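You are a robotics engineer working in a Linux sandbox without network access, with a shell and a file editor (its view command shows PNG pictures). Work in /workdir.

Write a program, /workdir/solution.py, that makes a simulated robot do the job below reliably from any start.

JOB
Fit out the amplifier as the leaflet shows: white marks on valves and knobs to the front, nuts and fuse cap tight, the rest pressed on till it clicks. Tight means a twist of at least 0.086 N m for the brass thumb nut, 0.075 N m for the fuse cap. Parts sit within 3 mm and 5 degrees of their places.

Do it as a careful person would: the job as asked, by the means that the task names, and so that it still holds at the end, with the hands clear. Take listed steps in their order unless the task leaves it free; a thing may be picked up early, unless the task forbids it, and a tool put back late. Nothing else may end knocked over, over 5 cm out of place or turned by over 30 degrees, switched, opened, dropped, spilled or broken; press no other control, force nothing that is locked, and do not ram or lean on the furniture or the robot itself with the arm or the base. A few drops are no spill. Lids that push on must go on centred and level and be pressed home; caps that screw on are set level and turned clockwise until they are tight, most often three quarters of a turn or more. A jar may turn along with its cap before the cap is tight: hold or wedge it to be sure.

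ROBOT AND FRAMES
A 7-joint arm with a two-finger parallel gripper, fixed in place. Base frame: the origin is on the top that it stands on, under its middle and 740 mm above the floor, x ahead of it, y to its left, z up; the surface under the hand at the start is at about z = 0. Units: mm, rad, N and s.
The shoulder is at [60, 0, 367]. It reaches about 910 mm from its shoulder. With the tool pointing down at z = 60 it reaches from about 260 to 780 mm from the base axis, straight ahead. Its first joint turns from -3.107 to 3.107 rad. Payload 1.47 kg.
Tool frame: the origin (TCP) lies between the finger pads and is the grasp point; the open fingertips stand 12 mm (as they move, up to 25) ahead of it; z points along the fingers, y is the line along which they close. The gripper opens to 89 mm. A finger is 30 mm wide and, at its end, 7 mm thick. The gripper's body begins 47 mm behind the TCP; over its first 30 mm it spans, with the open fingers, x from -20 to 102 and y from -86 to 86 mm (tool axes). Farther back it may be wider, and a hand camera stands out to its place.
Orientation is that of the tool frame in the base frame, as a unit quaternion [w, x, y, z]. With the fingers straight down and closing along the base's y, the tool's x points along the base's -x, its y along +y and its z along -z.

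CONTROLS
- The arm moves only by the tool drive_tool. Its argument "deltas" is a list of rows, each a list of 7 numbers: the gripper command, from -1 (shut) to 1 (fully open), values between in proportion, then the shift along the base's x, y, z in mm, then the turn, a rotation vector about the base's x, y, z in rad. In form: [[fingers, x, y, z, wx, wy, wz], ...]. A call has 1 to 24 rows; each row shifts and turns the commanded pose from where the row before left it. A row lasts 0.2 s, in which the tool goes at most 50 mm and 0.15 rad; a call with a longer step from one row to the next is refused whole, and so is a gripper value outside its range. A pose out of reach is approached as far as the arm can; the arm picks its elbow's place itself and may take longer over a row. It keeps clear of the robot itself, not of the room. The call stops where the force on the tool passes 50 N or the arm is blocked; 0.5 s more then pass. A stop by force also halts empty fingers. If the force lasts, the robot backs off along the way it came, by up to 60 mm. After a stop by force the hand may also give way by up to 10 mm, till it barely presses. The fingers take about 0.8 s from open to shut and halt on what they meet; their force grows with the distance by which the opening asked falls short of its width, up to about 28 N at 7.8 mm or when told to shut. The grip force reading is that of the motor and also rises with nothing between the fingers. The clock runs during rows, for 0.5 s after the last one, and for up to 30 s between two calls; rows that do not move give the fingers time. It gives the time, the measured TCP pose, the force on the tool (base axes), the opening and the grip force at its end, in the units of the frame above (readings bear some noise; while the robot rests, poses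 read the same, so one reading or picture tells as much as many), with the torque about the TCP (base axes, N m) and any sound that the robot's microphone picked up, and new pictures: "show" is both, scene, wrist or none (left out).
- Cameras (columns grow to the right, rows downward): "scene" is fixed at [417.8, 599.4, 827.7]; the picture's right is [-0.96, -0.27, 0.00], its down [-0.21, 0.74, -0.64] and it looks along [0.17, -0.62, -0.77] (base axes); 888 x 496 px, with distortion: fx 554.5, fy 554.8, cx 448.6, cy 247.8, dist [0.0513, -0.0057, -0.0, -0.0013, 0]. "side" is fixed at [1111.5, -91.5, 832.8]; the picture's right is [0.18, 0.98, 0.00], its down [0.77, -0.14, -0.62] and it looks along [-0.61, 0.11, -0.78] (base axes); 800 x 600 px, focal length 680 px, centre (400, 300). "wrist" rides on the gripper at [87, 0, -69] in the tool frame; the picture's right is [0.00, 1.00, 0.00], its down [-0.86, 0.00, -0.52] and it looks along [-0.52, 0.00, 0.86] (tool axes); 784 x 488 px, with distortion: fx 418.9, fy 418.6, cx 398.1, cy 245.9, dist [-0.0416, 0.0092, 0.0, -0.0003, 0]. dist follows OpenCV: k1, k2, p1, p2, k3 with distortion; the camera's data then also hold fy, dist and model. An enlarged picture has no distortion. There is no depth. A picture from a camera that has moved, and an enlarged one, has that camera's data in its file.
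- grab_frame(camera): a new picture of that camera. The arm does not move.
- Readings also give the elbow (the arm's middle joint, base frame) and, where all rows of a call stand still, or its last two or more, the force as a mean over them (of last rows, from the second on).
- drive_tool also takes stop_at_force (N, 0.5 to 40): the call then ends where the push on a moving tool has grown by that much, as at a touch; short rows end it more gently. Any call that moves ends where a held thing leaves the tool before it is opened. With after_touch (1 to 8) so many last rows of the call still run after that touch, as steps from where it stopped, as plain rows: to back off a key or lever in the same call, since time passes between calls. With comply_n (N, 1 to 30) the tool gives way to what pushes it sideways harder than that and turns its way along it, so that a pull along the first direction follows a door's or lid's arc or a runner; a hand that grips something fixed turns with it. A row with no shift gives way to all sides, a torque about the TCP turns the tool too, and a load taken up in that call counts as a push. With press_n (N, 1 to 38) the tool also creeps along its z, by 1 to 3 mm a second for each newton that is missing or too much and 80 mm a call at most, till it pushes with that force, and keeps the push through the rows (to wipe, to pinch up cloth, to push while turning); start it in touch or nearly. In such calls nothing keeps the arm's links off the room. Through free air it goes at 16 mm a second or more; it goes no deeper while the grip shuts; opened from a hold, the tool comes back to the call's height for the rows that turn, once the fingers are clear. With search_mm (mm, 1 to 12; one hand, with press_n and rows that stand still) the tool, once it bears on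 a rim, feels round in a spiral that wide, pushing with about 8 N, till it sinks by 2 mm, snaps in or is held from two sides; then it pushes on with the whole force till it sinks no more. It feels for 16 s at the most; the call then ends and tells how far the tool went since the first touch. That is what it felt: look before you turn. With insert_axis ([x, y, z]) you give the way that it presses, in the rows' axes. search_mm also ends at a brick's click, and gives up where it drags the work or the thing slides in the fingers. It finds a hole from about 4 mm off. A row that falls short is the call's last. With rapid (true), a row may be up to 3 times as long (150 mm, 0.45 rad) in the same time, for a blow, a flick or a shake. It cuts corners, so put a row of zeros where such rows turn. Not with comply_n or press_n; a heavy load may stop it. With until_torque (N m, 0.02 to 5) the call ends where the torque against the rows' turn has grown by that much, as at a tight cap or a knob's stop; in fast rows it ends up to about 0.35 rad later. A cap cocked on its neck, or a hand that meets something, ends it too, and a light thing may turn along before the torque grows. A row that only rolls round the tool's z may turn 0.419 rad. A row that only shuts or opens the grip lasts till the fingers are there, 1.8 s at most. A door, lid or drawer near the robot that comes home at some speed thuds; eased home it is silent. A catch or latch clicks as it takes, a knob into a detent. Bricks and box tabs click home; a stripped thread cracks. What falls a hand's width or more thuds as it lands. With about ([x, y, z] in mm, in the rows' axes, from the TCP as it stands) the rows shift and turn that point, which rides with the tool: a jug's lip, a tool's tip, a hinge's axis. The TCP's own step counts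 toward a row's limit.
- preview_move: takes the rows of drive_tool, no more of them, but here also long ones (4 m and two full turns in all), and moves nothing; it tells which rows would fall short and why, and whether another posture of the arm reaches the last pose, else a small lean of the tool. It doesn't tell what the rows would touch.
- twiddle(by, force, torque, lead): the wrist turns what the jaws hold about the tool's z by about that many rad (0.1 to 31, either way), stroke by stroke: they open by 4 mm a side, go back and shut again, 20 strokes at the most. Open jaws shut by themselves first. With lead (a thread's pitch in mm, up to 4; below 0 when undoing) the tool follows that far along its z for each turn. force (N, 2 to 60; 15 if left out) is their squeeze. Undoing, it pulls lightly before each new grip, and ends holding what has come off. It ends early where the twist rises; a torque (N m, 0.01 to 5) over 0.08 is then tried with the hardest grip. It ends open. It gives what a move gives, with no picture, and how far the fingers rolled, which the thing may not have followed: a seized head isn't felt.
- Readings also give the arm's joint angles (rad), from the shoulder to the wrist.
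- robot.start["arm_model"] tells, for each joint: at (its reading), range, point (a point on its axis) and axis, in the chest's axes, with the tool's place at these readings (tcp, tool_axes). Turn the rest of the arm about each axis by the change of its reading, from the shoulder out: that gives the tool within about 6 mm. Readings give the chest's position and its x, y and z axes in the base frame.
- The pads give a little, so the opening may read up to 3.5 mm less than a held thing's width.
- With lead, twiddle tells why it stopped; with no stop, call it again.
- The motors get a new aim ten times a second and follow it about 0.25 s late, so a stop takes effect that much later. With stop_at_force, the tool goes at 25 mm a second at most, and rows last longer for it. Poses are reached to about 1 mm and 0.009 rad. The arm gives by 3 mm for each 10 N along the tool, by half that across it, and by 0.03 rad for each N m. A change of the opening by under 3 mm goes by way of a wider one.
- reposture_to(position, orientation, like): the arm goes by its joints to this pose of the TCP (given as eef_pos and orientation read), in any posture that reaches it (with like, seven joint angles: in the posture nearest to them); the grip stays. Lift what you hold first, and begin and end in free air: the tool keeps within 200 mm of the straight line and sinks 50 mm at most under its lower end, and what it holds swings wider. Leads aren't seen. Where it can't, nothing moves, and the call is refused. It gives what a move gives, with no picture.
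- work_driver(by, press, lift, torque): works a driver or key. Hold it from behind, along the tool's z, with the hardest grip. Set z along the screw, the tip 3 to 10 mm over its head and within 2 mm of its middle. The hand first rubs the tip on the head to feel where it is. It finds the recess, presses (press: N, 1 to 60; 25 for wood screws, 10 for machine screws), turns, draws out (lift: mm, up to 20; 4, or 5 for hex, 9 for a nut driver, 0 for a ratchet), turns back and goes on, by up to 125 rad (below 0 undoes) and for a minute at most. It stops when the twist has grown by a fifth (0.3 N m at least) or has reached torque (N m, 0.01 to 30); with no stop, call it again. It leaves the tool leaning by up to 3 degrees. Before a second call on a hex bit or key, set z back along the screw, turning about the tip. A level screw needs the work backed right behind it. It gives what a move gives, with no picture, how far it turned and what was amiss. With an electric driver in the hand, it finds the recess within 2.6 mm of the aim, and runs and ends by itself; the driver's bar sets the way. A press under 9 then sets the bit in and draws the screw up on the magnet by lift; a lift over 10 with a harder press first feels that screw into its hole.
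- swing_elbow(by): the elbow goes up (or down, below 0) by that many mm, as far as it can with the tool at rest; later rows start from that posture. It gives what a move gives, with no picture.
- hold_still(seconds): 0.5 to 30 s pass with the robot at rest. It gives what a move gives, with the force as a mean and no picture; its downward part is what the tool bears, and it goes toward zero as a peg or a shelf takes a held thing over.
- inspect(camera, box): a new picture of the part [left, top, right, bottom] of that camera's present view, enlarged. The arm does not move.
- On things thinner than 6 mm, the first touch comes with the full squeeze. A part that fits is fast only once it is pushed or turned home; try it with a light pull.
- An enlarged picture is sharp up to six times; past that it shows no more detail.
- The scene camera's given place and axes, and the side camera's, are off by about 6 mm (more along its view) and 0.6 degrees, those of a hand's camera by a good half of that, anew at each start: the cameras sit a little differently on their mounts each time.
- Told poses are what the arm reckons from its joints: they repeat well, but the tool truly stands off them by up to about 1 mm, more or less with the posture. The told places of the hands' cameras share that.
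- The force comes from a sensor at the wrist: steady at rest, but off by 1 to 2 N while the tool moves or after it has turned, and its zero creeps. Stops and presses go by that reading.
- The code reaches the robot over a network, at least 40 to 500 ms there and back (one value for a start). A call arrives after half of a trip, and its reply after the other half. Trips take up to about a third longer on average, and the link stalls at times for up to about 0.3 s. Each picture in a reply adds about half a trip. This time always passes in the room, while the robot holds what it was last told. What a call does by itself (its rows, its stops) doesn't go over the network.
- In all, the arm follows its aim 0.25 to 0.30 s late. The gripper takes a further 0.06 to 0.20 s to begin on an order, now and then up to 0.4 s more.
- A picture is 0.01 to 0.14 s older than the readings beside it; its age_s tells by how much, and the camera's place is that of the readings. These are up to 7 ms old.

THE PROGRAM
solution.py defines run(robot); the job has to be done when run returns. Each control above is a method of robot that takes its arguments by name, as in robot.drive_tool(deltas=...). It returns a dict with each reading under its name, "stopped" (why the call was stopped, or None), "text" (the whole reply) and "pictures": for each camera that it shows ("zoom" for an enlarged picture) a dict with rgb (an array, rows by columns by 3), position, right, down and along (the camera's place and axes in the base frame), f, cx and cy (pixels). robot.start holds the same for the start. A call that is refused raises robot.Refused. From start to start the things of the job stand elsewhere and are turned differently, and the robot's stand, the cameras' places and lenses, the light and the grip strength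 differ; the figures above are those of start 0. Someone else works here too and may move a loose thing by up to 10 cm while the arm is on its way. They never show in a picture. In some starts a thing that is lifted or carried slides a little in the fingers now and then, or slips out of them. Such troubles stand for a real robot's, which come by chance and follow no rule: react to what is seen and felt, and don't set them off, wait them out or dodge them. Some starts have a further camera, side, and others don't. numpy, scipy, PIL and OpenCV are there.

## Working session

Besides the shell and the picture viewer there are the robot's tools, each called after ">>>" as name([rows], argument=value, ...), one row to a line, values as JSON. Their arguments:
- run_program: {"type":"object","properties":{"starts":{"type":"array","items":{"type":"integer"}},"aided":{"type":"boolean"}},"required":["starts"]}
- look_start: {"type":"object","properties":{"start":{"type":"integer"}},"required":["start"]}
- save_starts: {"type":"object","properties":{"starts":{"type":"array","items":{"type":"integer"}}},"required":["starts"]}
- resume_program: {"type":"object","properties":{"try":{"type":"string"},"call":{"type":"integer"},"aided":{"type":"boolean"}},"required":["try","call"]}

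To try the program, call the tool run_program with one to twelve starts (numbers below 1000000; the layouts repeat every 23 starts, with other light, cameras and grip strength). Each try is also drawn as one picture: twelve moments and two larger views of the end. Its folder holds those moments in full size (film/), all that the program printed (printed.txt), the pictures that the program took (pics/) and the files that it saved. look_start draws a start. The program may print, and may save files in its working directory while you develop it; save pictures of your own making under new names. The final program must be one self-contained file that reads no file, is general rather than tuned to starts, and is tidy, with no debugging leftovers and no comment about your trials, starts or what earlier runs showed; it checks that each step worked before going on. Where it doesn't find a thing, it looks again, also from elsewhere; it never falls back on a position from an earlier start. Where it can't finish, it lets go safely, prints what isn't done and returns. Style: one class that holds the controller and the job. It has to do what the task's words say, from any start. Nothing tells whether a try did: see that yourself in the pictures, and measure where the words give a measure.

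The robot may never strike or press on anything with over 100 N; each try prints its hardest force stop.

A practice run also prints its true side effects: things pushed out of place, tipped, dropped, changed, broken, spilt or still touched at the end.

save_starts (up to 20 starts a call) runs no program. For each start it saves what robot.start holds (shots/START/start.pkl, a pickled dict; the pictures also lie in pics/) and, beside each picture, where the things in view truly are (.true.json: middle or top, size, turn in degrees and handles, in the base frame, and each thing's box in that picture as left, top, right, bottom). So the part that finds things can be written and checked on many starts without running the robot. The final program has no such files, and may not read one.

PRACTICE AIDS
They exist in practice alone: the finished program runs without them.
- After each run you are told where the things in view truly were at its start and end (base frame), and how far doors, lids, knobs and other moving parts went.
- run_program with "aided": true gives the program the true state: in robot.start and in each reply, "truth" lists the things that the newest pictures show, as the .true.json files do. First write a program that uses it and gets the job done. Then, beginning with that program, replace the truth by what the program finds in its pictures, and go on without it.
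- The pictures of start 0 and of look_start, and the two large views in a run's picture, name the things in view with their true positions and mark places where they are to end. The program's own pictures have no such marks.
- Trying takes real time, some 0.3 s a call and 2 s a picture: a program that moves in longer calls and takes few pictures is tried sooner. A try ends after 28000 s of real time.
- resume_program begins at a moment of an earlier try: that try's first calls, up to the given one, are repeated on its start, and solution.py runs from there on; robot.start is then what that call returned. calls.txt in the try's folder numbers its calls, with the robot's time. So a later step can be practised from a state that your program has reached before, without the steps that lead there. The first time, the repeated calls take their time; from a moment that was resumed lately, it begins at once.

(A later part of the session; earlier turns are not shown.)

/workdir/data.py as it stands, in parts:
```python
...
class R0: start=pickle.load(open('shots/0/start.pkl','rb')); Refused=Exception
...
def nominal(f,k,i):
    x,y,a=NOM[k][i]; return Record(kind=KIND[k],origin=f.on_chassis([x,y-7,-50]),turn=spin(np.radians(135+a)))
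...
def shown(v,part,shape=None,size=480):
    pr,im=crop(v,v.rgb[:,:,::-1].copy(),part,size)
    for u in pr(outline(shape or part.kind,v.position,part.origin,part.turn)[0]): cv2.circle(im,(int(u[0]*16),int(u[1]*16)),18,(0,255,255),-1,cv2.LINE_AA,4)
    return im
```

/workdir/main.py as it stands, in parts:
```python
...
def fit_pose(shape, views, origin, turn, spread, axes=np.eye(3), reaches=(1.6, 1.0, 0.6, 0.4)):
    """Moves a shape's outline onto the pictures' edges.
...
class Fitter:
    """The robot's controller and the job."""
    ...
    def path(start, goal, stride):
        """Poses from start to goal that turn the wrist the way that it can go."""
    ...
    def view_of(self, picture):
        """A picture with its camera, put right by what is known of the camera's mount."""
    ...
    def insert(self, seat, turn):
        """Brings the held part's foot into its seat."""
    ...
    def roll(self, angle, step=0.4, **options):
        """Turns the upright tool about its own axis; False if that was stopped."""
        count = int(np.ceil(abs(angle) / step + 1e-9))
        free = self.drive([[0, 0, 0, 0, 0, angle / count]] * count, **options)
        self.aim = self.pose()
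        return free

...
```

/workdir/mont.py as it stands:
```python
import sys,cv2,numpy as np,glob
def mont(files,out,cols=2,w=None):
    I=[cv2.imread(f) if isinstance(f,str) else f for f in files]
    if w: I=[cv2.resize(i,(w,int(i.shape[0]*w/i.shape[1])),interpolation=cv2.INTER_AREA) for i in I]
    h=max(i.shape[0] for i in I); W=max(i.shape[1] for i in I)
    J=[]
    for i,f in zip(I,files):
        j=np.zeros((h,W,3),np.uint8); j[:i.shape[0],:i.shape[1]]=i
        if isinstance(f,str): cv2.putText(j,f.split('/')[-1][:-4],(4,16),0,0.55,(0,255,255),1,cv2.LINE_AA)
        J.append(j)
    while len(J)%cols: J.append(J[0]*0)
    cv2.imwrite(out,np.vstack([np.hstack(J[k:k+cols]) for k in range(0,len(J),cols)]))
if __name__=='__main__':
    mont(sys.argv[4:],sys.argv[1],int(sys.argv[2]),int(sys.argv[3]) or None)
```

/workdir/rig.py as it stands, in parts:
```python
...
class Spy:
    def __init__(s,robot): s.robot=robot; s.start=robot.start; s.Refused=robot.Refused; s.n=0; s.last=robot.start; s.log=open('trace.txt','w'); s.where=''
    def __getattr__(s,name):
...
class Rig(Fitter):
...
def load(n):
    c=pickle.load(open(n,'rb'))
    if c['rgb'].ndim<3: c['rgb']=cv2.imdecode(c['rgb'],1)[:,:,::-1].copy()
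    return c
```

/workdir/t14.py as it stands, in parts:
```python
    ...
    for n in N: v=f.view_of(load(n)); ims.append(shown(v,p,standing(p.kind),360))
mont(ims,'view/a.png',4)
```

>>> run_program(starts=[0,2,4,7], aided=true)

```text
start 0: the program crashed; ended at 2 s after 2 calls; force stops 0; side effects: none; picture: runs/016_start0/film.png
truly, at the start (base frame, mm): transformer cover middle [583.0, -216.0, 36.0], turned 138.0 degrees; long fuse middle [711.0, -74.0, 28.0], turned 135.0 degrees; brass thumb nut middle [640.0, -279.0, 19.0], turned 135.0 degrees; blue can capacitor middle [297.0, 64.0, 36.0], turned 135.0 degrees; small valve middle [636.0, -148.0, 53.0], turned 170.0 degrees; large valve middle [687.0, -199.0, 64.0], turned 114.0 degrees; valve guard middle [750.0, -255.0, 50.0], turned 135.0 degrees; brass thumb nut middle [679.0, -318.0, 19.0], turned 135.0 degrees; blue can capacitor middle [244.0, 117.0, 36.0], turned 135.0 degrees; small valve middle [368.0, 120.0, 53.0], turned 85.0 degrees; large valve middle [317.0, 171.0, 64.0], turned 165.0 degrees; valve guard middle [262.0, 233.0, 50.0], turned 135.0 degrees; fuse cap middle [757.0, -120.0, 24.0], turned 135.0 degrees; red lamp lens middle [803.0, -166.0, 20.0], turned 135.0 degrees; large volume knob middle [435.0, 202.0, 22.0], turned 175.0 degrees; small input knob middle [382.0, 255.0, 21.0], turned 110.0 degrees
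truly, at the end (base frame, mm): transformer cover middle [583.0, -216.0, 36.0], turned 138.0 degrees; long fuse middle [711.0, -74.0, 28.0], turned 135.0 degrees; brass thumb nut middle [640.0, -279.0, 19.0], turned 135.0 degrees; blue can capacitor middle [297.0, 64.0, 36.0], turned 135.0 degrees; small valve middle [636.0, -148.0, 53.0], turned 170.0 degrees; large valve middle [687.0, -199.0, 64.0], turned 114.0 degrees; valve guard middle [750.0, -255.0, 50.0], turned 135.0 degrees; brass thumb nut middle [679.0, -318.0, 19.0], turned 135.0 degrees; blue can capacitor middle [244.0, 117.0, 36.0], turned 135.0 degrees; small valve middle [368.0, 120.0, 53.0], turned 85.0 degrees; large valve middle [317.0, 171.0, 64.0], turned 165.0 degrees; valve guard middle [262.0, 233.0, 50.0], turned 135.0 degrees; fuse cap middle [757.0, -120.0, 24.0], turned 135.0 degrees; red lamp lens middle [803.0, -166.0, 20.0], turned 135.0 degrees; large volume knob middle [435.0, 202.0, 22.0], turned 175.0 degrees; small input knob middle [382.0, 255.0, 21.0], turned 110.0 degrees
Traceback (most recent call last):
  File "solution.py", line 4, in run
    t0=time.time(); f=Rig(robot); f.run(); print('real',time.time()-t0,'wall',f.robot.wall)
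                                  ~~~~~^^
  File "/workdir/main.py", line 1105, in run
    self.find_chassis()
    ~~~~~~~~~~~~~~~~~^^
  File "/workdir/rig.py", line 34, in call
    try: r=fn(*a,**k)
           ~~^^^^^^^^
  File "/workdir/main.py", line 653, in find_chassis
    self.move([point[0], point[1], max(point[2], 380)])
    ~~~~~~~~~^^^^^^^^^^^^^^^^^^^^^^^^^^^^^^^^^^^^^^^^^^
  File "/workdir/main.py", line 512, in move
    return self.follow(self.path(self.aim, goal, stride)[1:], **options)
           ~~~~~~~~~~~^^^^^^^^^^^^^^^^^^^^^^^^^^^^^^^^^^^^^^^^^^^^^^^^^^
  File "/workdir/main.py", line 503, in follow
    free = self.drive(steps, **options)
  File "/workdir/main.py", line 474, in drive
    self.note(self.robot.drive_tool(deltas=rows[first:first + 24], show="none", **options))
              ~~~~~~~~~~~~~~~~~~~~~^^^^^^^^^^^^^^^^^^^^^^^^^^^^^^^^^^^^^^^^^^^^^^^^^^^^^^^
  File "/workdir/rig.py", line 21, in call
    e=r['elbow']; s.wall=max(getattr(s,'wall',-999),-(e[0]+e[1])*.7071)
                         ~~~^^^^^^^^^^^^^^^^^^^^^^^^^^^^^^^^^^^^^^^^^^^
TypeError: '>' not supported between instances of 'float' and 'function'

start 2: the program crashed; ended at 2 s after 2 calls; force stops 0; side effects: none; picture: runs/016_start2/film.png
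truly, at the start (base frame, mm): transformer cover middle [583.0, -215.0, 36.0], turned 138.0 degrees; long fuse middle [711.0, -74.0, 28.0], turned 135.0 degrees; brass thumb nut middle [640.0, -279.0, 19.0], turned 135.0 degrees; blue can capacitor middle [297.0, 64.0, 36.0], turned 135.0 degrees; small valve middle [636.0, -148.0, 53.0], turned 170.0 degrees; large valve middle [687.0, -199.0, 64.0], turned 114.0 degrees; valve guard middle [750.0, -254.0, 50.0], turned 135.0 degrees; brass thumb nut middle [679.0, -318.0, 19.0], turned 135.0 degrees; blue can capacitor middle [244.0, 117.0, 36.0], turned 135.0 degrees; small valve middle [368.0, 120.0, 53.0], turned 85.0 degrees; large valve middle [317.0, 171.0, 64.0], turned 165.0 degrees; valve guard middle [262.0, 233.0, 50.0], turned 135.0 degrees; fuse cap middle [757.0, -120.0, 24.0], turned 135.0 degrees; red lamp lens middle [803.0, -166.0, 20.0], turned 135.0 degrees; large volume knob middle [435.0, 202.0, 22.0], turned 175.0 degrees; small input knob middle [382.0, 255.0, 21.0], turned 110.0 degrees
truly, at the end (base frame, mm): transformer cover middle [583.0, -215.0, 36.0], turned 138.0 degrees; long fuse middle [711.0, -74.0, 28.0], turned 135.0 degrees; brass thumb nut middle [640.0, -279.0, 19.0], turned 135.0 degrees; blue can capacitor middle [297.0, 64.0, 36.0], turned 135.0 degrees; small valve middle [636.0, -148.0, 53.0], turned 170.0 degrees; large valve middle [687.0, -199.0, 64.0], turned 114.0 degrees; valve guard middle [750.0, -254.0, 50.0], turned 135.0 degrees; brass thumb nut middle [679.0, -318.0, 19.0], turned 135.0 degrees; blue can capacitor middle [244.0, 117.0, 36.0], turned 135.0 degrees; small valve middle [368.0, 120.0, 53.0], turned 85.0 degrees; large valve middle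 [317.0, 171.0, 64.0], turned 165.0 degrees; valve guard middle [262.0, 233.0, 50.0], turned 135.0 degrees; fuse cap middle [757.0, -120.0, 24.0], turned 135.0 degrees; red lamp lens middle [803.0, -166.0, 20.0], turned 135.0 degrees; large volume knob middle [435.0, 202.0, 22.0], turned 175.0 degrees; small input knob middle [382.0, 255.0, 21.0], turned 110.0 degrees
Traceback (most recent call last):
  File "solution.py", line 4, in run
    t0=time.time(); f=Rig(robot); f.run(); print('real',time.time()-t0,'wall',f.robot.wall)
                                  ~~~~~^^
  File "/workdir/main.py", line 1105, in run
    self.find_chassis()
    ~~~~~~~~~~~~~~~~~^^
  File "/workdir/rig.py", line 34, in call
    try: r=fn(*a,**k)
           ~~^^^^^^^^
  File "/workdir/main.py", line 653, in find_chassis
    self.move([point[0], point[1], max(point[2], 380)])
    ~~~~~~~~~^^^^^^^^^^^^^^^^^^^^^^^^^^^^^^^^^^^^^^^^^^
  File "/workdir/main.py", line 512, in move
    return self.follow(self.path(self.aim, goal, stride)[1:], **options)
           ~~~~~~~~~~~^^^^^^^^^^^^^^^^^^^^^^^^^^^^^^^^^^^^^^^^^^^^^^^^^^
  File "/workdir/main.py", line 503, in follow
    free = self.drive(steps, **options)
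  File "/workdir/main.py", line 474, in drive
    self.note(self.robot.drive_tool(deltas=rows[first:first + 24], show="none", **options))
              ~~~~~~~~~~~~~~~~~~~~~^^^^^^^^^^^^^^^^^^^^^^^^^^^^^^^^^^^^^^^^^^^^^^^^^^^^^^^
  File "/workdir/rig.py", line 21, in call
    e=r['elbow']; s.wall=max(getattr(s,'wall',-999),-(e[0]+e[1])*.7071)
                         ~~~^^^^^^^^^^^^^^^^^^^^^^^^^^^^^^^^^^^^^^^^^^^
TypeError: '>' not supported between instances of 'float' and 'function'

start 4: the program crashed; ended at 1 s after 2 calls; force stops 0; side effects: none; picture: runs/016_start4/film.png
truly, at the start (base frame, mm): transformer cover middle [583.0, -215.0, 36.0], turned 138.0 degrees; long fuse middle [711.0, -74.0, 28.0], turned 135.0 degrees; brass thumb nut middle [640.0, -279.0, 19.0], turned 135.0 degrees; blue can capacitor middle [297.0, 64.0, 36.0], turned 135.0 degrees; small valve middle [636.0, -148.0, 53.0], turned 170.0 degrees; large valve middle [687.0, -199.0, 64.0], turned 114.0 degrees; valve guard middle [750.0, -254.0, 50.0], turned 135.0 degrees; brass thumb nut middle [679.0, -318.0, 19.0], turned 135.0 degrees; blue can capacitor middle [244.0, 117.0, 36.0], turned 135.0 degrees; small valve middle [368.0, 120.0, 53.0], turned 85.0 degrees; large valve middle [317.0, 171.0, 64.0], turned 165.0 degrees; valve guard middle [262.0, 233.0, 50.0], turned 135.0 degrees; fuse cap middle [757.0, -120.0, 24.0], turned 135.0 degrees; red lamp lens middle [803.0, -166.0, 20.0], turned 135.0 degrees; large volume knob middle [435.0, 202.0, 22.0], turned 175.0 degrees; small input knob middle [382.0, 255.0, 21.0], turned 110.0 degrees
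truly, at the end (base frame, mm): transformer cover middle [583.0, -215.0, 36.0], turned 138.0 degrees; long fuse middle [711.0, -74.0, 28.0], turned 135.0 degrees; brass thumb nut middle [640.0, -279.0, 19.0], turned 135.0 degrees; blue can capacitor middle [297.0, 64.0, 36.0], turned 135.0 degrees; small valve middle [636.0, -148.0, 53.0], turned 170.0 degrees; large valve middle [687.0, -199.0, 64.0], turned 114.0 degrees; valve guard middle [750.0, -254.0, 50.0], turned 135.0 degrees; brass thumb nut middle [679.0, -318.0, 19.0], turned 135.0 degrees; blue can capacitor middle [244.0, 117.0, 36.0], turned 135.0 degrees; small valve middle [368.0, 120.0, 53.0], turned 85.0 degrees; large valve middle [317.0, 171.0, 64.0], turned 165.0 degrees; valve guard middle [262.0, 233.0, 50.0], turned 135.0 degrees; fuse cap middle [757.0, -120.0, 24.0], turned 135.0 degrees; red lamp lens middle [803.0, -166.0, 20.0], turned 135.0 degrees; large volume knob middle [435.0, 202.0, 22.0], turned 175.0 degrees; small input knob middle [382.0, 255.0, 21.0], turned 110.0 degrees
Traceback (most recent call last):
  File "solution.py", line 4, in run
    t0=time.time(); f=Rig(robot); f.run(); print('real',time.time()-t0,'wall',f.robot.wall)
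                                  ~~~~~^^
  File "/workdir/main.py", line 1105, in run
    self.find_chassis()
    ~~~~~~~~~~~~~~~~~^^
  File "/workdir/rig.py", line 34, in call
    try: r=fn(*a,**k)
           ~~^^^^^^^^
  File "/workdir/main.py", line 653, in find_chassis
    self.move([point[0], point[1], max(point[2], 380)])
    ~~~~~~~~~^^^^^^^^^^^^^^^^^^^^^^^^^^^^^^^^^^^^^^^^^^
  File "/workdir/main.py", line 512, in move
    return self.follow(self.path(self.aim, goal, stride)[1:], **options)
           ~~~~~~~~~~~^^^^^^^^^^^^^^^^^^^^^^^^^^^^^^^^^^^^^^^^^^^^^^^^^^
  File "/workdir/main.py", line 503, in follow
    free = self.drive(steps, **options)
  File "/workdir/main.py", line 474, in drive
    self.note(self.robot.drive_tool(deltas=rows[first:first + 24], show="none", **options))
              ~~~~~~~~~~~~~~~~~~~~~^^^^^^^^^^^^^^^^^^^^^^^^^^^^^^^^^^^^^^^^^^^^^^^^^^^^^^^
  File "/workdir/rig.py", line 21, in call
    e=r['elbow']; s.wall=max(getattr(s,'wall',-999),-(e[0]+e[1])*.7071)
                         ~~~^^^^^^^^^^^^^^^^^^^^^^^^^^^^^^^^^^^^^^^^^^^
TypeError: '>' not supported between instances of 'float' and 'function'

start 7: the program crashed; ended at 2 s after 2 calls; force stops 0; side effects: none; picture: runs/016_start7/film.png
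truly, at the start (base frame, mm): transformer cover middle [583.0, -215.0, 36.0], turned 138.0 degrees; long fuse middle [711.0, -74.0, 28.0], turned 135.0 degrees; brass thumb nut middle [640.0, -279.0, 19.0], turned 135.0 degrees; blue can capacitor middle [297.0, 64.0, 36.0], turned 135.0 degrees; small valve middle [636.0, -148.0, 53.0], turned 170.0 degrees; large valve middle [687.0, -199.0, 64.0], turned 114.0 degrees; valve guard middle [750.0, -254.0, 50.0], turned 135.0 degrees; brass thumb nut middle [679.0, -318.0, 19.0], turned 135.0 degrees; blue can capacitor middle [244.0, 117.0, 36.0], turned 135.0 degrees; small valve middle [368.0, 120.0, 53.0], turned 85.0 degrees; large valve middle [317.0, 171.0, 64.0], turned 165.0 degrees; valve guard middle [262.0, 233.0, 50.0], turned 135.0 degrees; fuse cap middle [757.0, -120.0, 24.0], turned 135.0 degrees; red lamp lens middle [803.0, -166.0, 20.0], turned 135.0 degrees; large volume knob middle [435.0, 202.0, 22.0], turned 175.0 degrees; small input knob middle [382.0, 255.0, 21.0], turned 110.0 degrees
truly, at the end (base frame, mm): transformer cover middle [583.0, -215.0, 36.0], turned 138.0 degrees; long fuse middle [711.0, -74.0, 28.0], turned 135.0 degrees; brass thumb nut middle [640.0, -279.0, 19.0], turned 135.0 degrees; blue can capacitor middle [297.0, 64.0, 36.0], turned 135.0 degrees; small valve middle [636.0, -148.0, 53.0], turned 170.0 degrees; large valve middle [687.0, -199.0, 64.0], turned 114.0 degrees; valve guard middle [750.0, -254.0, 50.0], turned 135.0 degrees; brass thumb nut middle [679.0, -318.0, 19.0], turned 135.0 degrees; blue can capacitor middle [244.0, 117.0, 36.0], turned 135.0 degrees; small valve middle [368.0, 120.0, 53.0], turned 85.0 degrees; large valve middle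 [317.0, 171.0, 64.0], turned 165.0 degrees; valve guard middle [262.0, 233.0, 50.0], turned 135.0 degrees; fuse cap middle [757.0, -120.0, 24.0], turned 135.0 degrees; red lamp lens middle [803.0, -166.0, 20.0], turned 135.0 degrees; large volume knob middle [435.0, 202.0, 22.0], turned 175.0 degrees; small input knob middle [382.0, 255.0, 21.0], turned 110.0 degrees
Traceback (most recent call last):
  File "solution.py", line 4, in run
    t0=time.time(); f=Rig(robot); f.run(); print('real',time.time()-t0,'wall',f.robot.wall)
                                  ~~~~~^^
  File "/workdir/main.py", line 1105, in run
    self.find_chassis()
    ~~~~~~~~~~~~~~~~~^^
  File "/workdir/rig.py", line 34, in call
    try: r=fn(*a,**k)
           ~~^^^^^^^^
  File "/workdir/main.py", line 653, in find_chassis
    self.move([point[0], point[1], max(point[2], 380)])
    ~~~~~~~~~^^^^^^^^^^^^^^^^^^^^^^^^^^^^^^^^^^^^^^^^^^
  File "/workdir/main.py", line 512, in move
    return self.follow(self.path(self.aim, goal, stride)[1:], **options)
           ~~~~~~~~~~~^^^^^^^^^^^^^^^^^^^^^^^^^^^^^^^^^^^^^^^^^^^^^^^^^^
  File "/workdir/main.py", line 503, in follow
    free = self.drive(steps, **options)
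  File "/workdir/main.py", line 474, in drive
    self.note(self.robot.drive_tool(deltas=rows[first:first + 24], show="none", **options))
              ~~~~~~~~~~~~~~~~~~~~~^^^^^^^^^^^^^^^^^^^^^^^^^^^^^^^^^^^^^^^^^^^^^^^^^^^^^^^
  File "/workdir/rig.py", line 21, in call
    e=r['elbow']; s.wall=max(getattr(s,'wall',-999),-(e[0]+e[1])*.7071)
                         ~~~^^^^^^^^^^^^^^^^^^^^^^^^^^^^^^^^^^^^^^^^^^^
TypeError: '>' not supported between instances of 'float' and 'function'
```

```bash
cd /workdir && sed -i "s/getattr(s,'wall',-999)/s.wall/; s/s.where=''$/s.where=''; s.wall=-999/" rig.py && grep -n "s.wall" rig.py | cut -c1-80 && cat > solution.py <<'E'
import sys; sys.path.insert(0,'/workdir')
from rig import *
import traceback
def run(robot):
    out=sys.stdout; sys.stdout=open('log.txt','w',buffering=1)
    t0=time.time(); f=Rig(robot)
    try: f.run()
    except Exception: print(traceback.format_exc()[-900:])
    print('real %.0f wall %.0f fitted %d'%(time.time()-t0,f.robot.wall,len(f.fitted))); sys.stdout=out; print(open('log.txt').read()[-200:])
E
```

```text
13:    def __init__(s,robot): s.robot=robot; s.start=robot.start; s.Refused=robo
21:                e=r['elbow']; s.wall=max(s.wall,-(e[0]+e[1])*.7071)
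```

>>> run_program(starts=[0], aided=true)

```text
start 0: the program ran to its end; ended at 917 s after 655 calls; force stops 0; side effects: none; picture: runs/017_start0/film.png
truly, at the start (base frame, mm): transformer cover middle [583.0, -216.0, 36.0], turned 138.0 degrees; long fuse middle [711.0, -74.0, 28.0], turned 135.0 degrees; brass thumb nut middle [640.0, -279.0, 19.0], turned 135.0 degrees; blue can capacitor middle [297.0, 64.0, 36.0], turned 135.0 degrees; small valve middle [636.0, -148.0, 53.0], turned 170.0 degrees; large valve middle [687.0, -199.0, 64.0], turned 114.0 degrees; valve guard middle [750.0, -255.0, 50.0], turned 135.0 degrees; brass thumb nut middle [679.0, -318.0, 19.0], turned 135.0 degrees; blue can capacitor middle [244.0, 117.0, 36.0], turned 135.0 degrees; small valve middle [368.0, 120.0, 53.0], turned 85.0 degrees; large valve middle [317.0, 171.0, 64.0], turned 165.0 degrees; valve guard middle [262.0, 233.0, 50.0], turned 135.0 degrees; fuse cap middle [757.0, -120.0, 24.0], turned 135.0 degrees; red lamp lens middle [803.0, -166.0, 20.0], turned 135.0 degrees; large volume knob middle [435.0, 202.0, 22.0], turned 175.0 degrees; small input knob middle [382.0, 255.0, 21.0], turned 110.0 degrees
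truly, at the end (base frame, mm): transformer cover middle [457.0, -59.0, 86.0], turned 135.0 degrees; long fuse middle [607.0, -46.0, 78.0], turned 135.0 degrees; brass thumb nut middle [472.0, -75.0, 116.0], turned -139.0 degrees; blue can capacitor middle [520.0, -123.0, 86.0], turned 135.0 degrees; small valve middle [522.0, -38.0, 103.0], turned 135.0 degrees; large valve middle [564.0, -79.0, 114.0], turned 134.0 degrees; valve guard middle [564.0, -79.0, 100.0], turned 155.0 degrees; brass thumb nut middle [441.0, -44.0, 116.0], turned -148.0 degrees; blue can capacitor middle [393.0, 4.0, 86.0], turned 105.0 degrees; small valve middle [479.0, 6.0, 103.0], turned 135.0 degrees; large valve middle [437.0, 48.0, 114.0], turned 136.0 degrees; valve guard middle [437.0, 48.0, 100.0], turned 85.0 degrees; fuse cap middle [607.0, -46.0, 86.0], turned 156.0 degrees; red lamp lens middle [576.0, -14.0, 70.0], turned -6.0 degrees; large volume knob middle [539.0, 22.0, 75.0], turned 135.0 degrees; small input knob middle [489.0, 72.0, 74.0], turned 135.0 degrees
0.0, -2.0]
[653 t913]   seat (array([ 0.02, -0.08, -0.61]), np.float64(0.003172903225378214), np.float32(0.92009515), np.float32(0.74390674)) ([489.0, 72.0, 74.0], 135.0)
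real 1239 wall 125 fitted 16
```

```bash
cd /workdir; cut -c1-250 runs/017_start0/log.txt
```

```text
      # 16 t 21.9 out of reach, approached as far as the arm can: row 1
  BA 28 0.24 0.81
  BA 28 0.24 0.81
[22 t29] cal [ 1.85  4.68 -0.62] [-0.02 -0.06 -0.03] [500.39 -15.25  62.34] 44.99
[34 t52] survey (1, -1) fc(-255,-106 0.84) cap(200,88 0.81) cap(275,88 0.81) nut(-285,87 0.81) nut(-340,87 0.78) le(-320,-108 0.77) lk(200,-107 0.77) lv(-262,-3 0.75) gu(-345,-7 0.71) gu(345,-7 0.69) lv(262,-2 0.69) fu(-190,-108 0.69) sk(275,-107 0.6
[34 t52] == transformer cover [ 0. 62.  0.]
   grasp [-199.55   82.56  -50.6 ] turn 3.0 yaw 48 lean 0 cost 20
   hold [ 0.17 -0.29 43.65] tilt [-90.08  -0.04  -0.19] op 69.9 fit 0.7451277 true-est [-0.76  0.57 -0.56] yaw 0.0
      # 45 t 73.0 out of reach, approached as far as the arm can: row 1
   hold [-0.39 -0.24 43.65] tilt [-90.08   0.08  -0.21] op 69.9 fit 0.77605414 true-est [ 0.18  1.12 -0.26] yaw -0.0
   lower -0.9 xy [ 0.26 -0.19] [0.1, -0.1, 0.3]
[60 t94]   seat (array([ 0.37, -0.17, -1.06]), 0.0, np.float32(0.79006237), np.float32(0.5493922)) ([458.0, -59.0, 86.0], 135.0)
[60 t94] == brass thumb nut [-22.  62.  47.]
   grasp [-284.7    87.53  -50.94] turn 0.0 yaw 25 lean 0 cost 14
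   hold [ 0.5  -0.11 29.99] tilt [-110.39   -0.39    0.04] op 17.1 fit 0.8617698 true-est [ 0.22  0.25 -0.29] yaw 0.0
   hold [ 0.69 -0.27 30.02] tilt [-110.39   -0.31    0.02] op 17.1 fit 0.88087237 true-est [-0.58 -0.25  0.08] yaw -0.0
   lower 4.1 xy [-0.34  0.21] [0.0, 0.0, 0.3]
[153 t239]   tighten True 0.19
[156 t242]   seat (array([-0.11,  0.03, -0.3 ]), 0.0, np.float32(0.946432), np.float32(0.602543)) ([472.0, -75.0, 116.0], -139.0)
[156 t242] == brass thumb nut [22. 62. 47.]
   grasp [-339.98   87.61  -50.81] turn 0.0 yaw 45 lean 0 cost 12
   hold [ 0.5  -0.07 30.32] tilt [-89.96  -0.39  -0.21] op 18.0 fit 0.8757021 true-est [-0.23  0.81 -0.93] yaw 0.1
   hold [ 0.16 -0.37 30.23] tilt [-89.96  -0.36  -0.23] op 18.0 fit 0.878181 true-est [0.29 0.17 0.07] yaw 0.2
   lower 4.7 xy [-0.1  -0.24] [0.1, 0.0, 0.0]
[236 t378]   tighten True 0.12
[239 t380]   seat (array([-0.27, -0.06, -1.02]), 0.0, np.float32(0.94934046), np.float32(0.62042177)) ([441.0, -44.0, 116.0], -148.0)
[239 t380] == capacitor [-90.  62.   0.]
   grasp [200.    87.91 -50.6 ] turn 0.0 yaw 45 lean 0 cost 1
   hold [ 0.12  0.03 46.39] tilt [-90.06   0.27  -0.32] op 30.0 fit 0.8571177 true-est [-0.37  0.32 -0.19] yaw 0.0
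   hold [-0.1   0.02 46.37] tilt [-90.07   0.14  -0.39] op 30.0 fit 0.8519929 true-est [-0.71  0.61 -0.67] yaw 0.0
   lower 5.9 xy [0.18 0.34] [0.6, 0.2, -0.4]
      # 257 t 406.1 heard: snap
   pressed [ 0.24  0.22 -0.81] [-4.3, 2.5, 13.7]
[261 t411]   seat (array([ 0.12,  0.14, -0.37]), 0.0, np.float32(0.86621577), np.float32(0.9105807)) ([520.0, -123.0, 86.0], 135.0)
[261 t411] == capacitor [90. 62.  0.]
   grasp [274.8   87.99 -50.62] turn 0.0 yaw 75 lean 0 cost 2
   hold [ 0.11  0.03 47.21] tilt [-59.85  -0.25   0.34] op 29.7 fit 0.8815694 true-est [-0.58  1.09  0.4 ] yaw 0.0
   hold [ 0.04 -0.38 47.26] tilt [-59.85  -0.36   0.26] op 29.7 fit 0.93112993 true-est [-0.29  0.56 -0.46] yaw -0.0
   lower 6.3 xy [0.11 0.65] [0.4, -0.1, -1.0]
      # 285 t 441.4 heard: snap
   pressed [ 0.33  0.28 -0.6 ] [-0.7, 0.2, 0.5]
[288 t445]   seat (array([ 0.08,  0.16, -0.64]), 0.0, np.float32(0.8918126), np.float32(0.9096684)) ([393.0, 4.0, 86.0], 105.0)
[288 t445] == small valve [-31.   0.   0.]
   grasp [-189.81   -2.16  -51.12] turn 34.8 yaw 96 lean 0 cost 6
   hold [-0.45 -0.46 63.09] tilt [-73.03  -0.03   0.2 ] op 27.3 fit 0.75056267 true-est [ 0.09  0.26 -1.49] yaw -0.0
   hold [-0.5  -0.62 63.11] tilt [-73.17  -0.26   0.16] op 27.3 fit 0.77626914 true-est [-0.42  0.82 -1.11] yaw -0.3
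      # 312 t 477.4 heard: snap
   lower -1.3 xy [-0.47 -0.11] [1.5, -0.2, -2.2]
   pressed [-0.47 -0.11 -1.26] [1.5, -0.2, -2.2]
[315 t481]   seat (array([-0.21,  0.04, -1.08]), np.float64(0.00480396018209682), np.float32(0.7825297), np.float32(0.6710966)) ([522.0, -38.0, 103.0], 135.0)
[315 t481] == small valve [31. -0.  0.]
   grasp [190.05  -2.19 -50.55] turn -49.9 yaw -5 lean 0 cost 14
   hold [-0.08 -0.2  62.59] tilt [-90.07  -0.26  -0.01] op 28.5 fit 0.7843234 true-est [ 0.95  0.82 -0.49] yaw -0.1
   hold [-0.33 -0.16 62.65] tilt [-89.91  -0.51  -0.02] op 28.5 fit 0.77625984 true-est [-0.32  0.34 -0.75] yaw 0.1
      # 348 t 526.0 heard: snap
   lower -0.6 xy [-0.27 -0.22] [0.3, 0.5, -1.5]
   pressed [-0.27 -0.22 -0.59] [0.3, 0.5, -1.5]
[351 t529]   seat (array([-0.09,  0.22, -0.43]), np.float64(0.006558733129163587), np.float32(0.7835276), np.float32(0.65834635)) ([479.0, 6.0, 103.0], 135.0)
[351 t529] == large valve [-90.   0.   0.]
   grasp [-261.57   -1.74  -51.29] turn -19.4 yaw -32 lean 0 cost 10
   hold [-0.36  0.05 71.96] tilt [-141.22    0.03    0.  ] op 32.1 fit 0.7685398 true-est [ 0.71  0.99 -1.46] yaw -1.1
   hold [-0.21 -0.06 71.93] tilt [-142.97    0.21    0.12] op 31.5 fit 0.7048196 true-est [ 0.62  0.66 -0.92] yaw -1.7
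   lower 0.0 xy [ 0.12 -0.29] [-0.2, -0.1, 0.6]
      # 375 t 560.8 heard: snap
   pressed [ 0.31 -0.13 -1.16] [1.5, -0.1, -2.3]
[378 t564]   seat (array([-0.02, -0.23, -0.4 ]), np.float64(-0.06215121084329829), np.float32(0.84821695), np.float32(0.7052917)) ([564.0, -79.0, 114.0], 134.0)
[378 t564] == large valve [90. -0.  0.]
   grasp [262.09  -1.48 -50.5 ] turn 29.4 yaw 126 lean 0 cost 10
   hold [-0.41 -0.03 71.28] tilt [-38.22  -0.31  -0.1 ] op 32.1 fit 0.7153575 true-est [-0.06  0.9  -0.48] yaw 0.8
   hold [-0.36 -0.06 71.22] tilt [-38.05  -0.37  -0.17] op 32.1 fit 0.7256226 true-est [-0.35  0.37 -1.33] yaw 1.0
      # 401 t 595.0 heard: snap
   lower -0.8 xy [-0.6 -0.1] [0.0, -0.5, -1.7]
   pressed [-0.6  -0.1  -0.76] [0.0, -0.5, -1.7]
[404 t599]   seat (array([-0.27, -0.04, -0.54]), np.float64(0.04356689171324652), np.float32(0.82796013), np.float32(0.74028724)) ([437.0, 48.0, 114.0], 136.0)
[404 t599] == valve guard [-90.   0.   0.]
   grasp [-344.97   -7.39  -49.9 ] turn 0.0 yaw -15 lean 7 cost 23
   hold [-9.73 -0.36 81.82] tilt [-149.94   -7.07    0.15] op 44.1 fit 0.8872205 true-est [-0.28  1.09 -0.13] yaw -0.1
   hold [-9.86 -0.34 81.99] tilt [-149.94   -7.11    0.13] op 44.1 fit 0.8521195 true-est [-0.4   0.7  -0.23] yaw 0.2
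      # 418 t 623.5 heard: snap
   lower -0.7 xy [-0.03  0.3 ] [1.1, -0.2, -1.8]
   pressed [-0.03  0.3  -0.72] [1.1, -0.2, -1.8]
[421 t626]   seat (array([ 0.23, -0.02, -0.3 ]), 0.0, np.float32(0.7941255), np.float32(0.53977096)) ([564.0, -79.0, 100.0], 155.0)
[421 t626] == valve guard [90. -0.  0.]
   grasp [345.03  -7.02 -50.58] turn 0.0 yaw 45 lean 0 cost 11
   hold [-0.62  0.25 80.98] tilt [-89.96  -0.19  -0.52] op 44.7 fit 0.8951487 true-est [-0.24  0.97  0.11] yaw 0.0
   hold [-0.57  0.62 80.91] tilt [-89.96  -0.21  -0.61] op 44.7 fit 0.9045021 true-est [-0.12 -0.04 -0.22] yaw -0.1
      # 445 t 660.0 heard: snap
   lower -0.3 xy [-0.2  -0.09] [0.9, -0.2, -0.6]
   pressed [-0.2  -0.09 -0.25] [0.9, -0.2, -0.6]
[448 t663]   seat (array([ 0.08, -0.08, -0.31]), 0.0, np.float32(0.783212), np.float32(0.44785878)) ([437.0, 48.0, 100.0], 85.0)
[448 t663] == fuse [-96. -54.   0.]
   grasp [-189.32 -107.03  -51.07] turn 0.0 yaw 45 lean 0 cost 4
   hold [-0.89 -0.36 47.59] tilt [-89.71   0.07   0.24] op 6.3 fit 0.770177 true-est [ 0.13  0.84 -0.49] yaw 0.0
   hold [-0.97 -0.17 47.59] tilt [-89.7    0.02   0.28] op 6.3 fit 0.75585693 true-est [-0.34  0.89 -0.88] yaw 0.0
   lower -1.0 xy [ 0.15 -0.13] [0.4, 0.0, 0.4]
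[472 t691]   seat (array([ 0.05, -0.03, -1.04]), 0.0, np.float32(0.987089), np.float32(0.42059895)) ([607.0, -45.0, 78.0], 135.0)
[472 t691] == fuse cap [-96. -54.  12.]
   grasp [-254.57 -109.23  -49.51] turn -50.4 yaw 45 lean 0 cost 33
   hold [-0.43  0.03 34.38] tilt [-39.78   0.52  -0.01] op 21.9 fit 0.92223763 true-est [-0.46  0.26 -0.17] yaw 50.4
   hold [-0.07 -0.26 34.51] tilt [-39.78   0.3    0.01] op 21.9 fit 0.7358085 true-est [-1.73  0.63  0.71] yaw 50.0
   lower 3.7 xy [0.23 0.58] [-0.8, 0.2, 0.5]
[584 t823]   tighten True 0.33
[587 t826]   seat (array([ 0.07, -0.13, -0.82]), 0.0, np.float32(0.89871114), np.float32(0.7757299)) ([607.0, -46.0, 86.0], 156.0)
[587 t826] == lamp lens [-52. -54.   0.]
   grasp [-320.08 -107.02  -51.12] turn 0.0 yaw -5 lean 14 cost 80
   hold [-6.07  0.03 30.09] tilt [-139.85  -13.94   -0.16] op 16.8 fit 0.9341936 true-est [ 1.53  0.42 -1.12] yaw 0.0
   hold [-5.26  0.36 30.18] tilt [-139.85  -14.16   -0.18] op 16.8 fit 0.90100205 true-est [-1.06 -0.14 -0.02] yaw -0.0
      # 603 t 848.6 heard: snap
   lower -0.7 xy [-0.49 -0.34] [1.1, -0.4, -2.2]
   pressed [-0.49 -0.34 -0.68] [1.1, -0.4, -2.2]
[606 t852]   seat (array([ 0.03, -0.37, -0.45]), 0.0, np.float32(0.96796155), np.float32(0.79221153)) ([576.0, -14.0, 70.0], -6.0)
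[606 t852] == large knob [ -0. -54.   3.]
      # 607 t 853.4 out of reach, approached as far as the arm can: row 1
   grasp [ 200.29 -106.66  -50.3 ] turn 39.9 yaw 84 lean 0 cost 18
   hold [ 0.3  -0.69 29.18] tilt [-89.64   0.21   0.05] op 36.0 fit 0.8215739 true-est [-0.59  0.96  0.12] yaw -0.0
   hold [ 0.48 -0.58 29.41] tilt [-89.6    0.38   0.06] op 36.0 fit 0.8456696 true-est [-0.59  1.23  0.19] yaw 0.2
      # 626 t 881.0 heard: snap
   lower -0.4 xy [-0.17  0.45] [0.2, 0.6, -0.3]
   pressed [-0.17  0.45 -0.35] [0.2, 0.6, -0.3]
[629 t884]   seat (array([-0.1 ,  0.07, -0.62]), np.float64(0.0029097303667019354), np.float32(0.83475167), np.float32(0.687638)) ([539.0, 22.0, 75.0], 135.0)
[629 t884] == small knob [ 70. -54.   3.]
   grasp [ 275.25 -106.43  -51.  ] turn -25.3 yaw 12 lean 0 cost 28
   hold [-0.36 -0.12 30.15] tilt [-98.84   0.27   0.09] op 21.6 fit 0.89936763 true-est [ 0.68  0.11 -0.15] yaw -0.4
   hold [-0.54 -0.25 30.13] tilt [-98.98   0.43   0.07] op 21.6 fit 0.89256257 true-est [ 0.39  0.44 -0.73] yaw -1.0
      # 650 t 910.2 heard: snap
   lower -0.8 xy [-0.43 -0.26] [-0.3, 0.0, -2.0]
   pressed [-0.43 -0.26 -0.77] [-0.3, 0.0, -2.0]
[653 t913]   seat (array([ 0.02, -0.08, -0.61]), np.float64(0.003172903225378214), np.float32(0.92009515), np.float32(0.74390674)) ([489.0, 72.0, 74.0], 135.0)
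real 1239 wall 125 fitted 16
```

View /workdir/runs/017_start0/film.png

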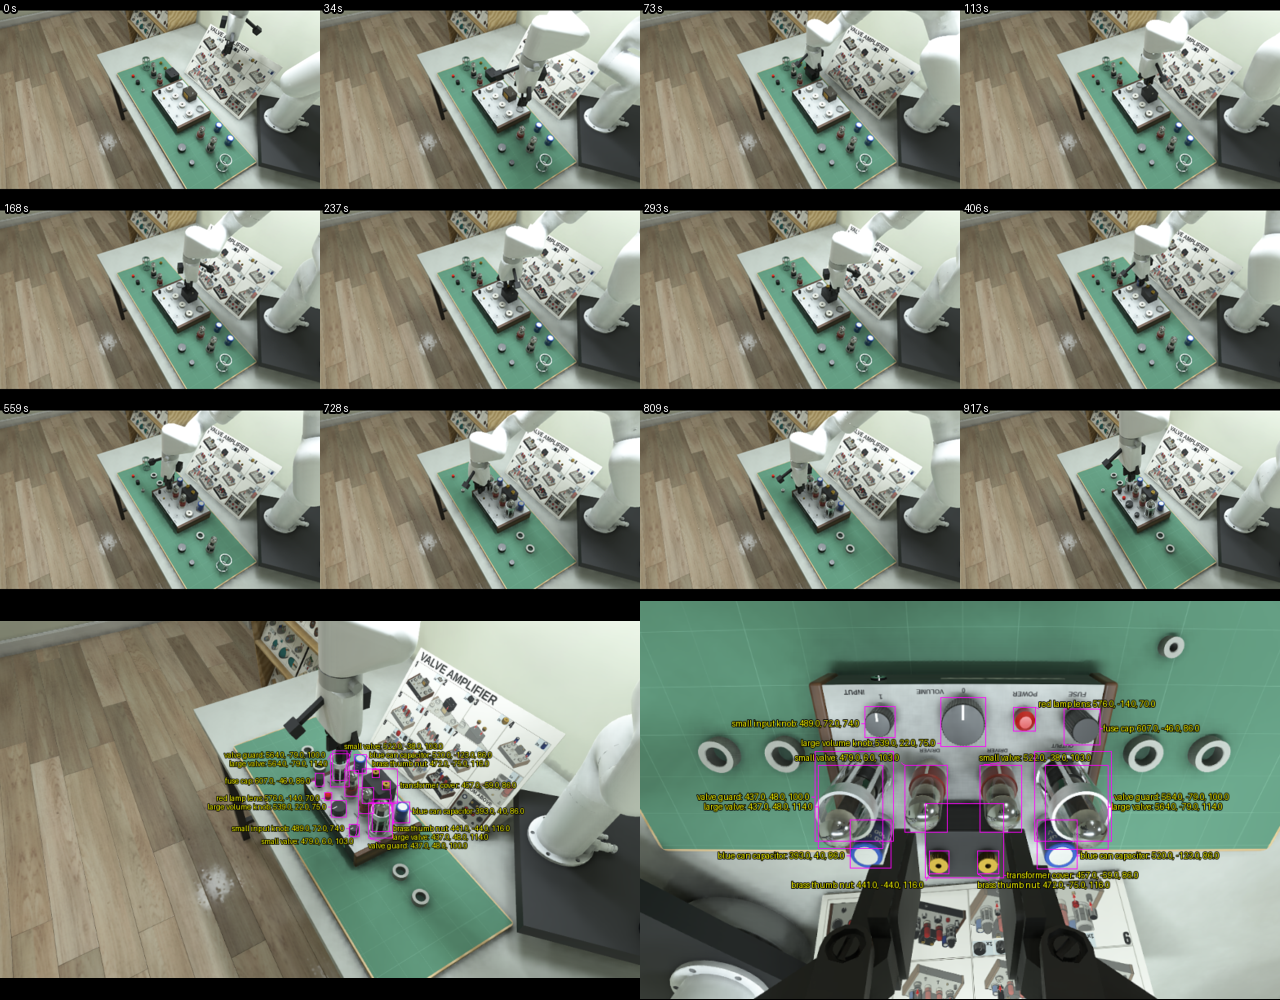

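```bash
cd /workdir && cat > wall.py <<'E'
import re,sys
for l in open(sys.argv[1]):
    m=re.search(r"el \[(.*?)\]",l); e=[float(x) for x in m.group(1).split(',')]; w=-(e[0]+e[1])*.7071
    if w>float(sys.argv[2]) or 'swing' in l: print(l.split(' n ')[0],re.search(r"p \[.*?\]",l).group(0),e,'wall %.0f'%w,'SWING' if 'swing' in l else '')
E
python3 wall.py runs/017_start0/trace.txt 70; grep tighten runs/017_start0/trace.txt | sed -E 's/^([0-9]+).*M \[[^,]*, [^,]*, ([^]]*)\].*/\1:\2/' | tr '\n' ' '
```

```text
3 find_chassis t 5.2 p [367.7, -0.3, 372.4] [-175.8, -1.1, 548.1] wall 125 
16 calibrate/travel t 21.9 p [480.5, -37.9, 199.9] [84.2, -77.0, 654.0] wall -5 SWING
45 hover/travel t 73.0 p [582.5, -214.4, 76.9] [267.0, -94.0, 559.0] wall -122 SWING
607 take/approach/travel t 853.4 p [576.9, -13.1, 116.3] [267.0, 53.8, 573.9] wall -227 SWING
144:0.03 145:0.01 146:0.06 147:0.1 148:0.05 149:0.07 150:0.12 151:0.13 152:0.13 153:0.19 231:0.05 232:0.07 233:0.14 234:0.1 235:0.16 236:0.12 578:0.04 579:0.11 580:0.12 581:0.13 582:0.11 583:0.16 584:0.32 
```

```bash
cd /workdir && cat > lib.py <<'E'
from data import *
def pose_of(c): return np.array(c['p']),Rot.from_quat(np.roll(c['q'],-1))
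def open_pic(n):
    c=load(n); f=Fitter(R0); f.camera_error=c['error']; f.origin=c['origin']; f.frame=c['frame']; f.mount=c['mount']; return c,f,f.view_of(c)
def pics(run,pat): return sorted(glob.glob(f'runs/{run}/{pat}.pkl'))
def sheet(names,out='view/a.png',cols=3,w=520):
    ims=[]
    for n in names:
        im=load(n)['rgb'][:,:,::-1].copy(); im=cv2.resize(im,(w,int(w*im.shape[0]/im.shape[1])),interpolation=cv2.INTER_AREA); cv2.putText(im,n[5:-4],(4,16),0,.5,(0,255,255),1,cv2.LINE_AA); ims.append(im)
    mont(ims,out,cols)
E
cat > t17.py <<'E'
from lib import *
ims=[]
for n in pics('017_start0','*_fc_sight')+pics('017_start0','*_sk_sight'):
    c,f,v=open_pic(n); k=n.split('_')[-2]; p=nominal(f,k,0); p.origin[2]-=.8
    for d in ([0,0,0],[0,1.5,0],[0,-1.5,0],[0,0,1.3]):
        o,t,sh=fit_pose(p.kind,[v],p.origin+f.frame.apply(d),p.turn,[1.5,1.5,.1,0,0,0]); print(n,d,f.frame.inv().apply(o-f.origin),sh)
    ims.append(shown(v,p,None,600))
mont(ims,'view/a.png',2)
E
python3 t17.py
```

```text
runs/017_start0/084_fc_sight.pkl [0, 0, 0] [-254.4  -107.79  -50.8 ] 0.79069036
runs/017_start0/084_fc_sight.pkl [0, 1.5, 0] [-254.63 -105.74  -50.8 ] 0.3963867
runs/017_start0/084_fc_sight.pkl [0, -1.5, 0] [-254.4  -107.83  -50.8 ] 0.8095881
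runs/017_start0/084_fc_sight.pkl [0, 0, 1.3] [-254.43 -108.46  -49.51] 0.74342376
runs/017_start0/085_fc_sight.pkl [0, 0, 0] [-254.73 -107.41  -50.79] 0.9307874
runs/017_start0/085_fc_sight.pkl [0, 1.5, 0] [-254.73 -107.39  -50.8 ] 0.9325688
runs/017_start0/085_fc_sight.pkl [0, -1.5, 0] [-254.73 -107.42  -50.79] 0.9438191
runs/017_start0/085_fc_sight.pkl [0, 0, 1.3] [-254.72 -108.41  -49.52] 0.7704834
runs/017_start0/099_sk_sight.pkl [0, 0, 0] [ 275.16 -106.53  -50.8 ] 0.8672291
runs/017_start0/099_sk_sight.pkl [0, 1.5, 0] [ 275.17 -106.52  -50.8 ] 0.8552087
runs/017_start0/099_sk_sight.pkl [0, -1.5, 0] [ 274.36 -107.55  -50.8 ] 0.56220394
runs/017_start0/099_sk_sight.pkl [0, 0, 1.3] [ 274.59 -107.22  -49.5 ] 0.79707146
runs/017_start0/100_sk_sight.pkl [0, 0, 0] [ 275.12 -106.68  -50.79] 0.8914963
runs/017_start0/100_sk_sight.pkl [0, 1.5, 0] [ 275.13 -106.66  -50.79] 0.87980944
runs/017_start0/100_sk_sight.pkl [0, -1.5, 0] [ 275.12 -106.69  -50.78] 0.8911747
runs/017_start0/100_sk_sight.pkl [0, 0, 1.3] [ 274.48 -107.48  -49.51] 0.7680259
```

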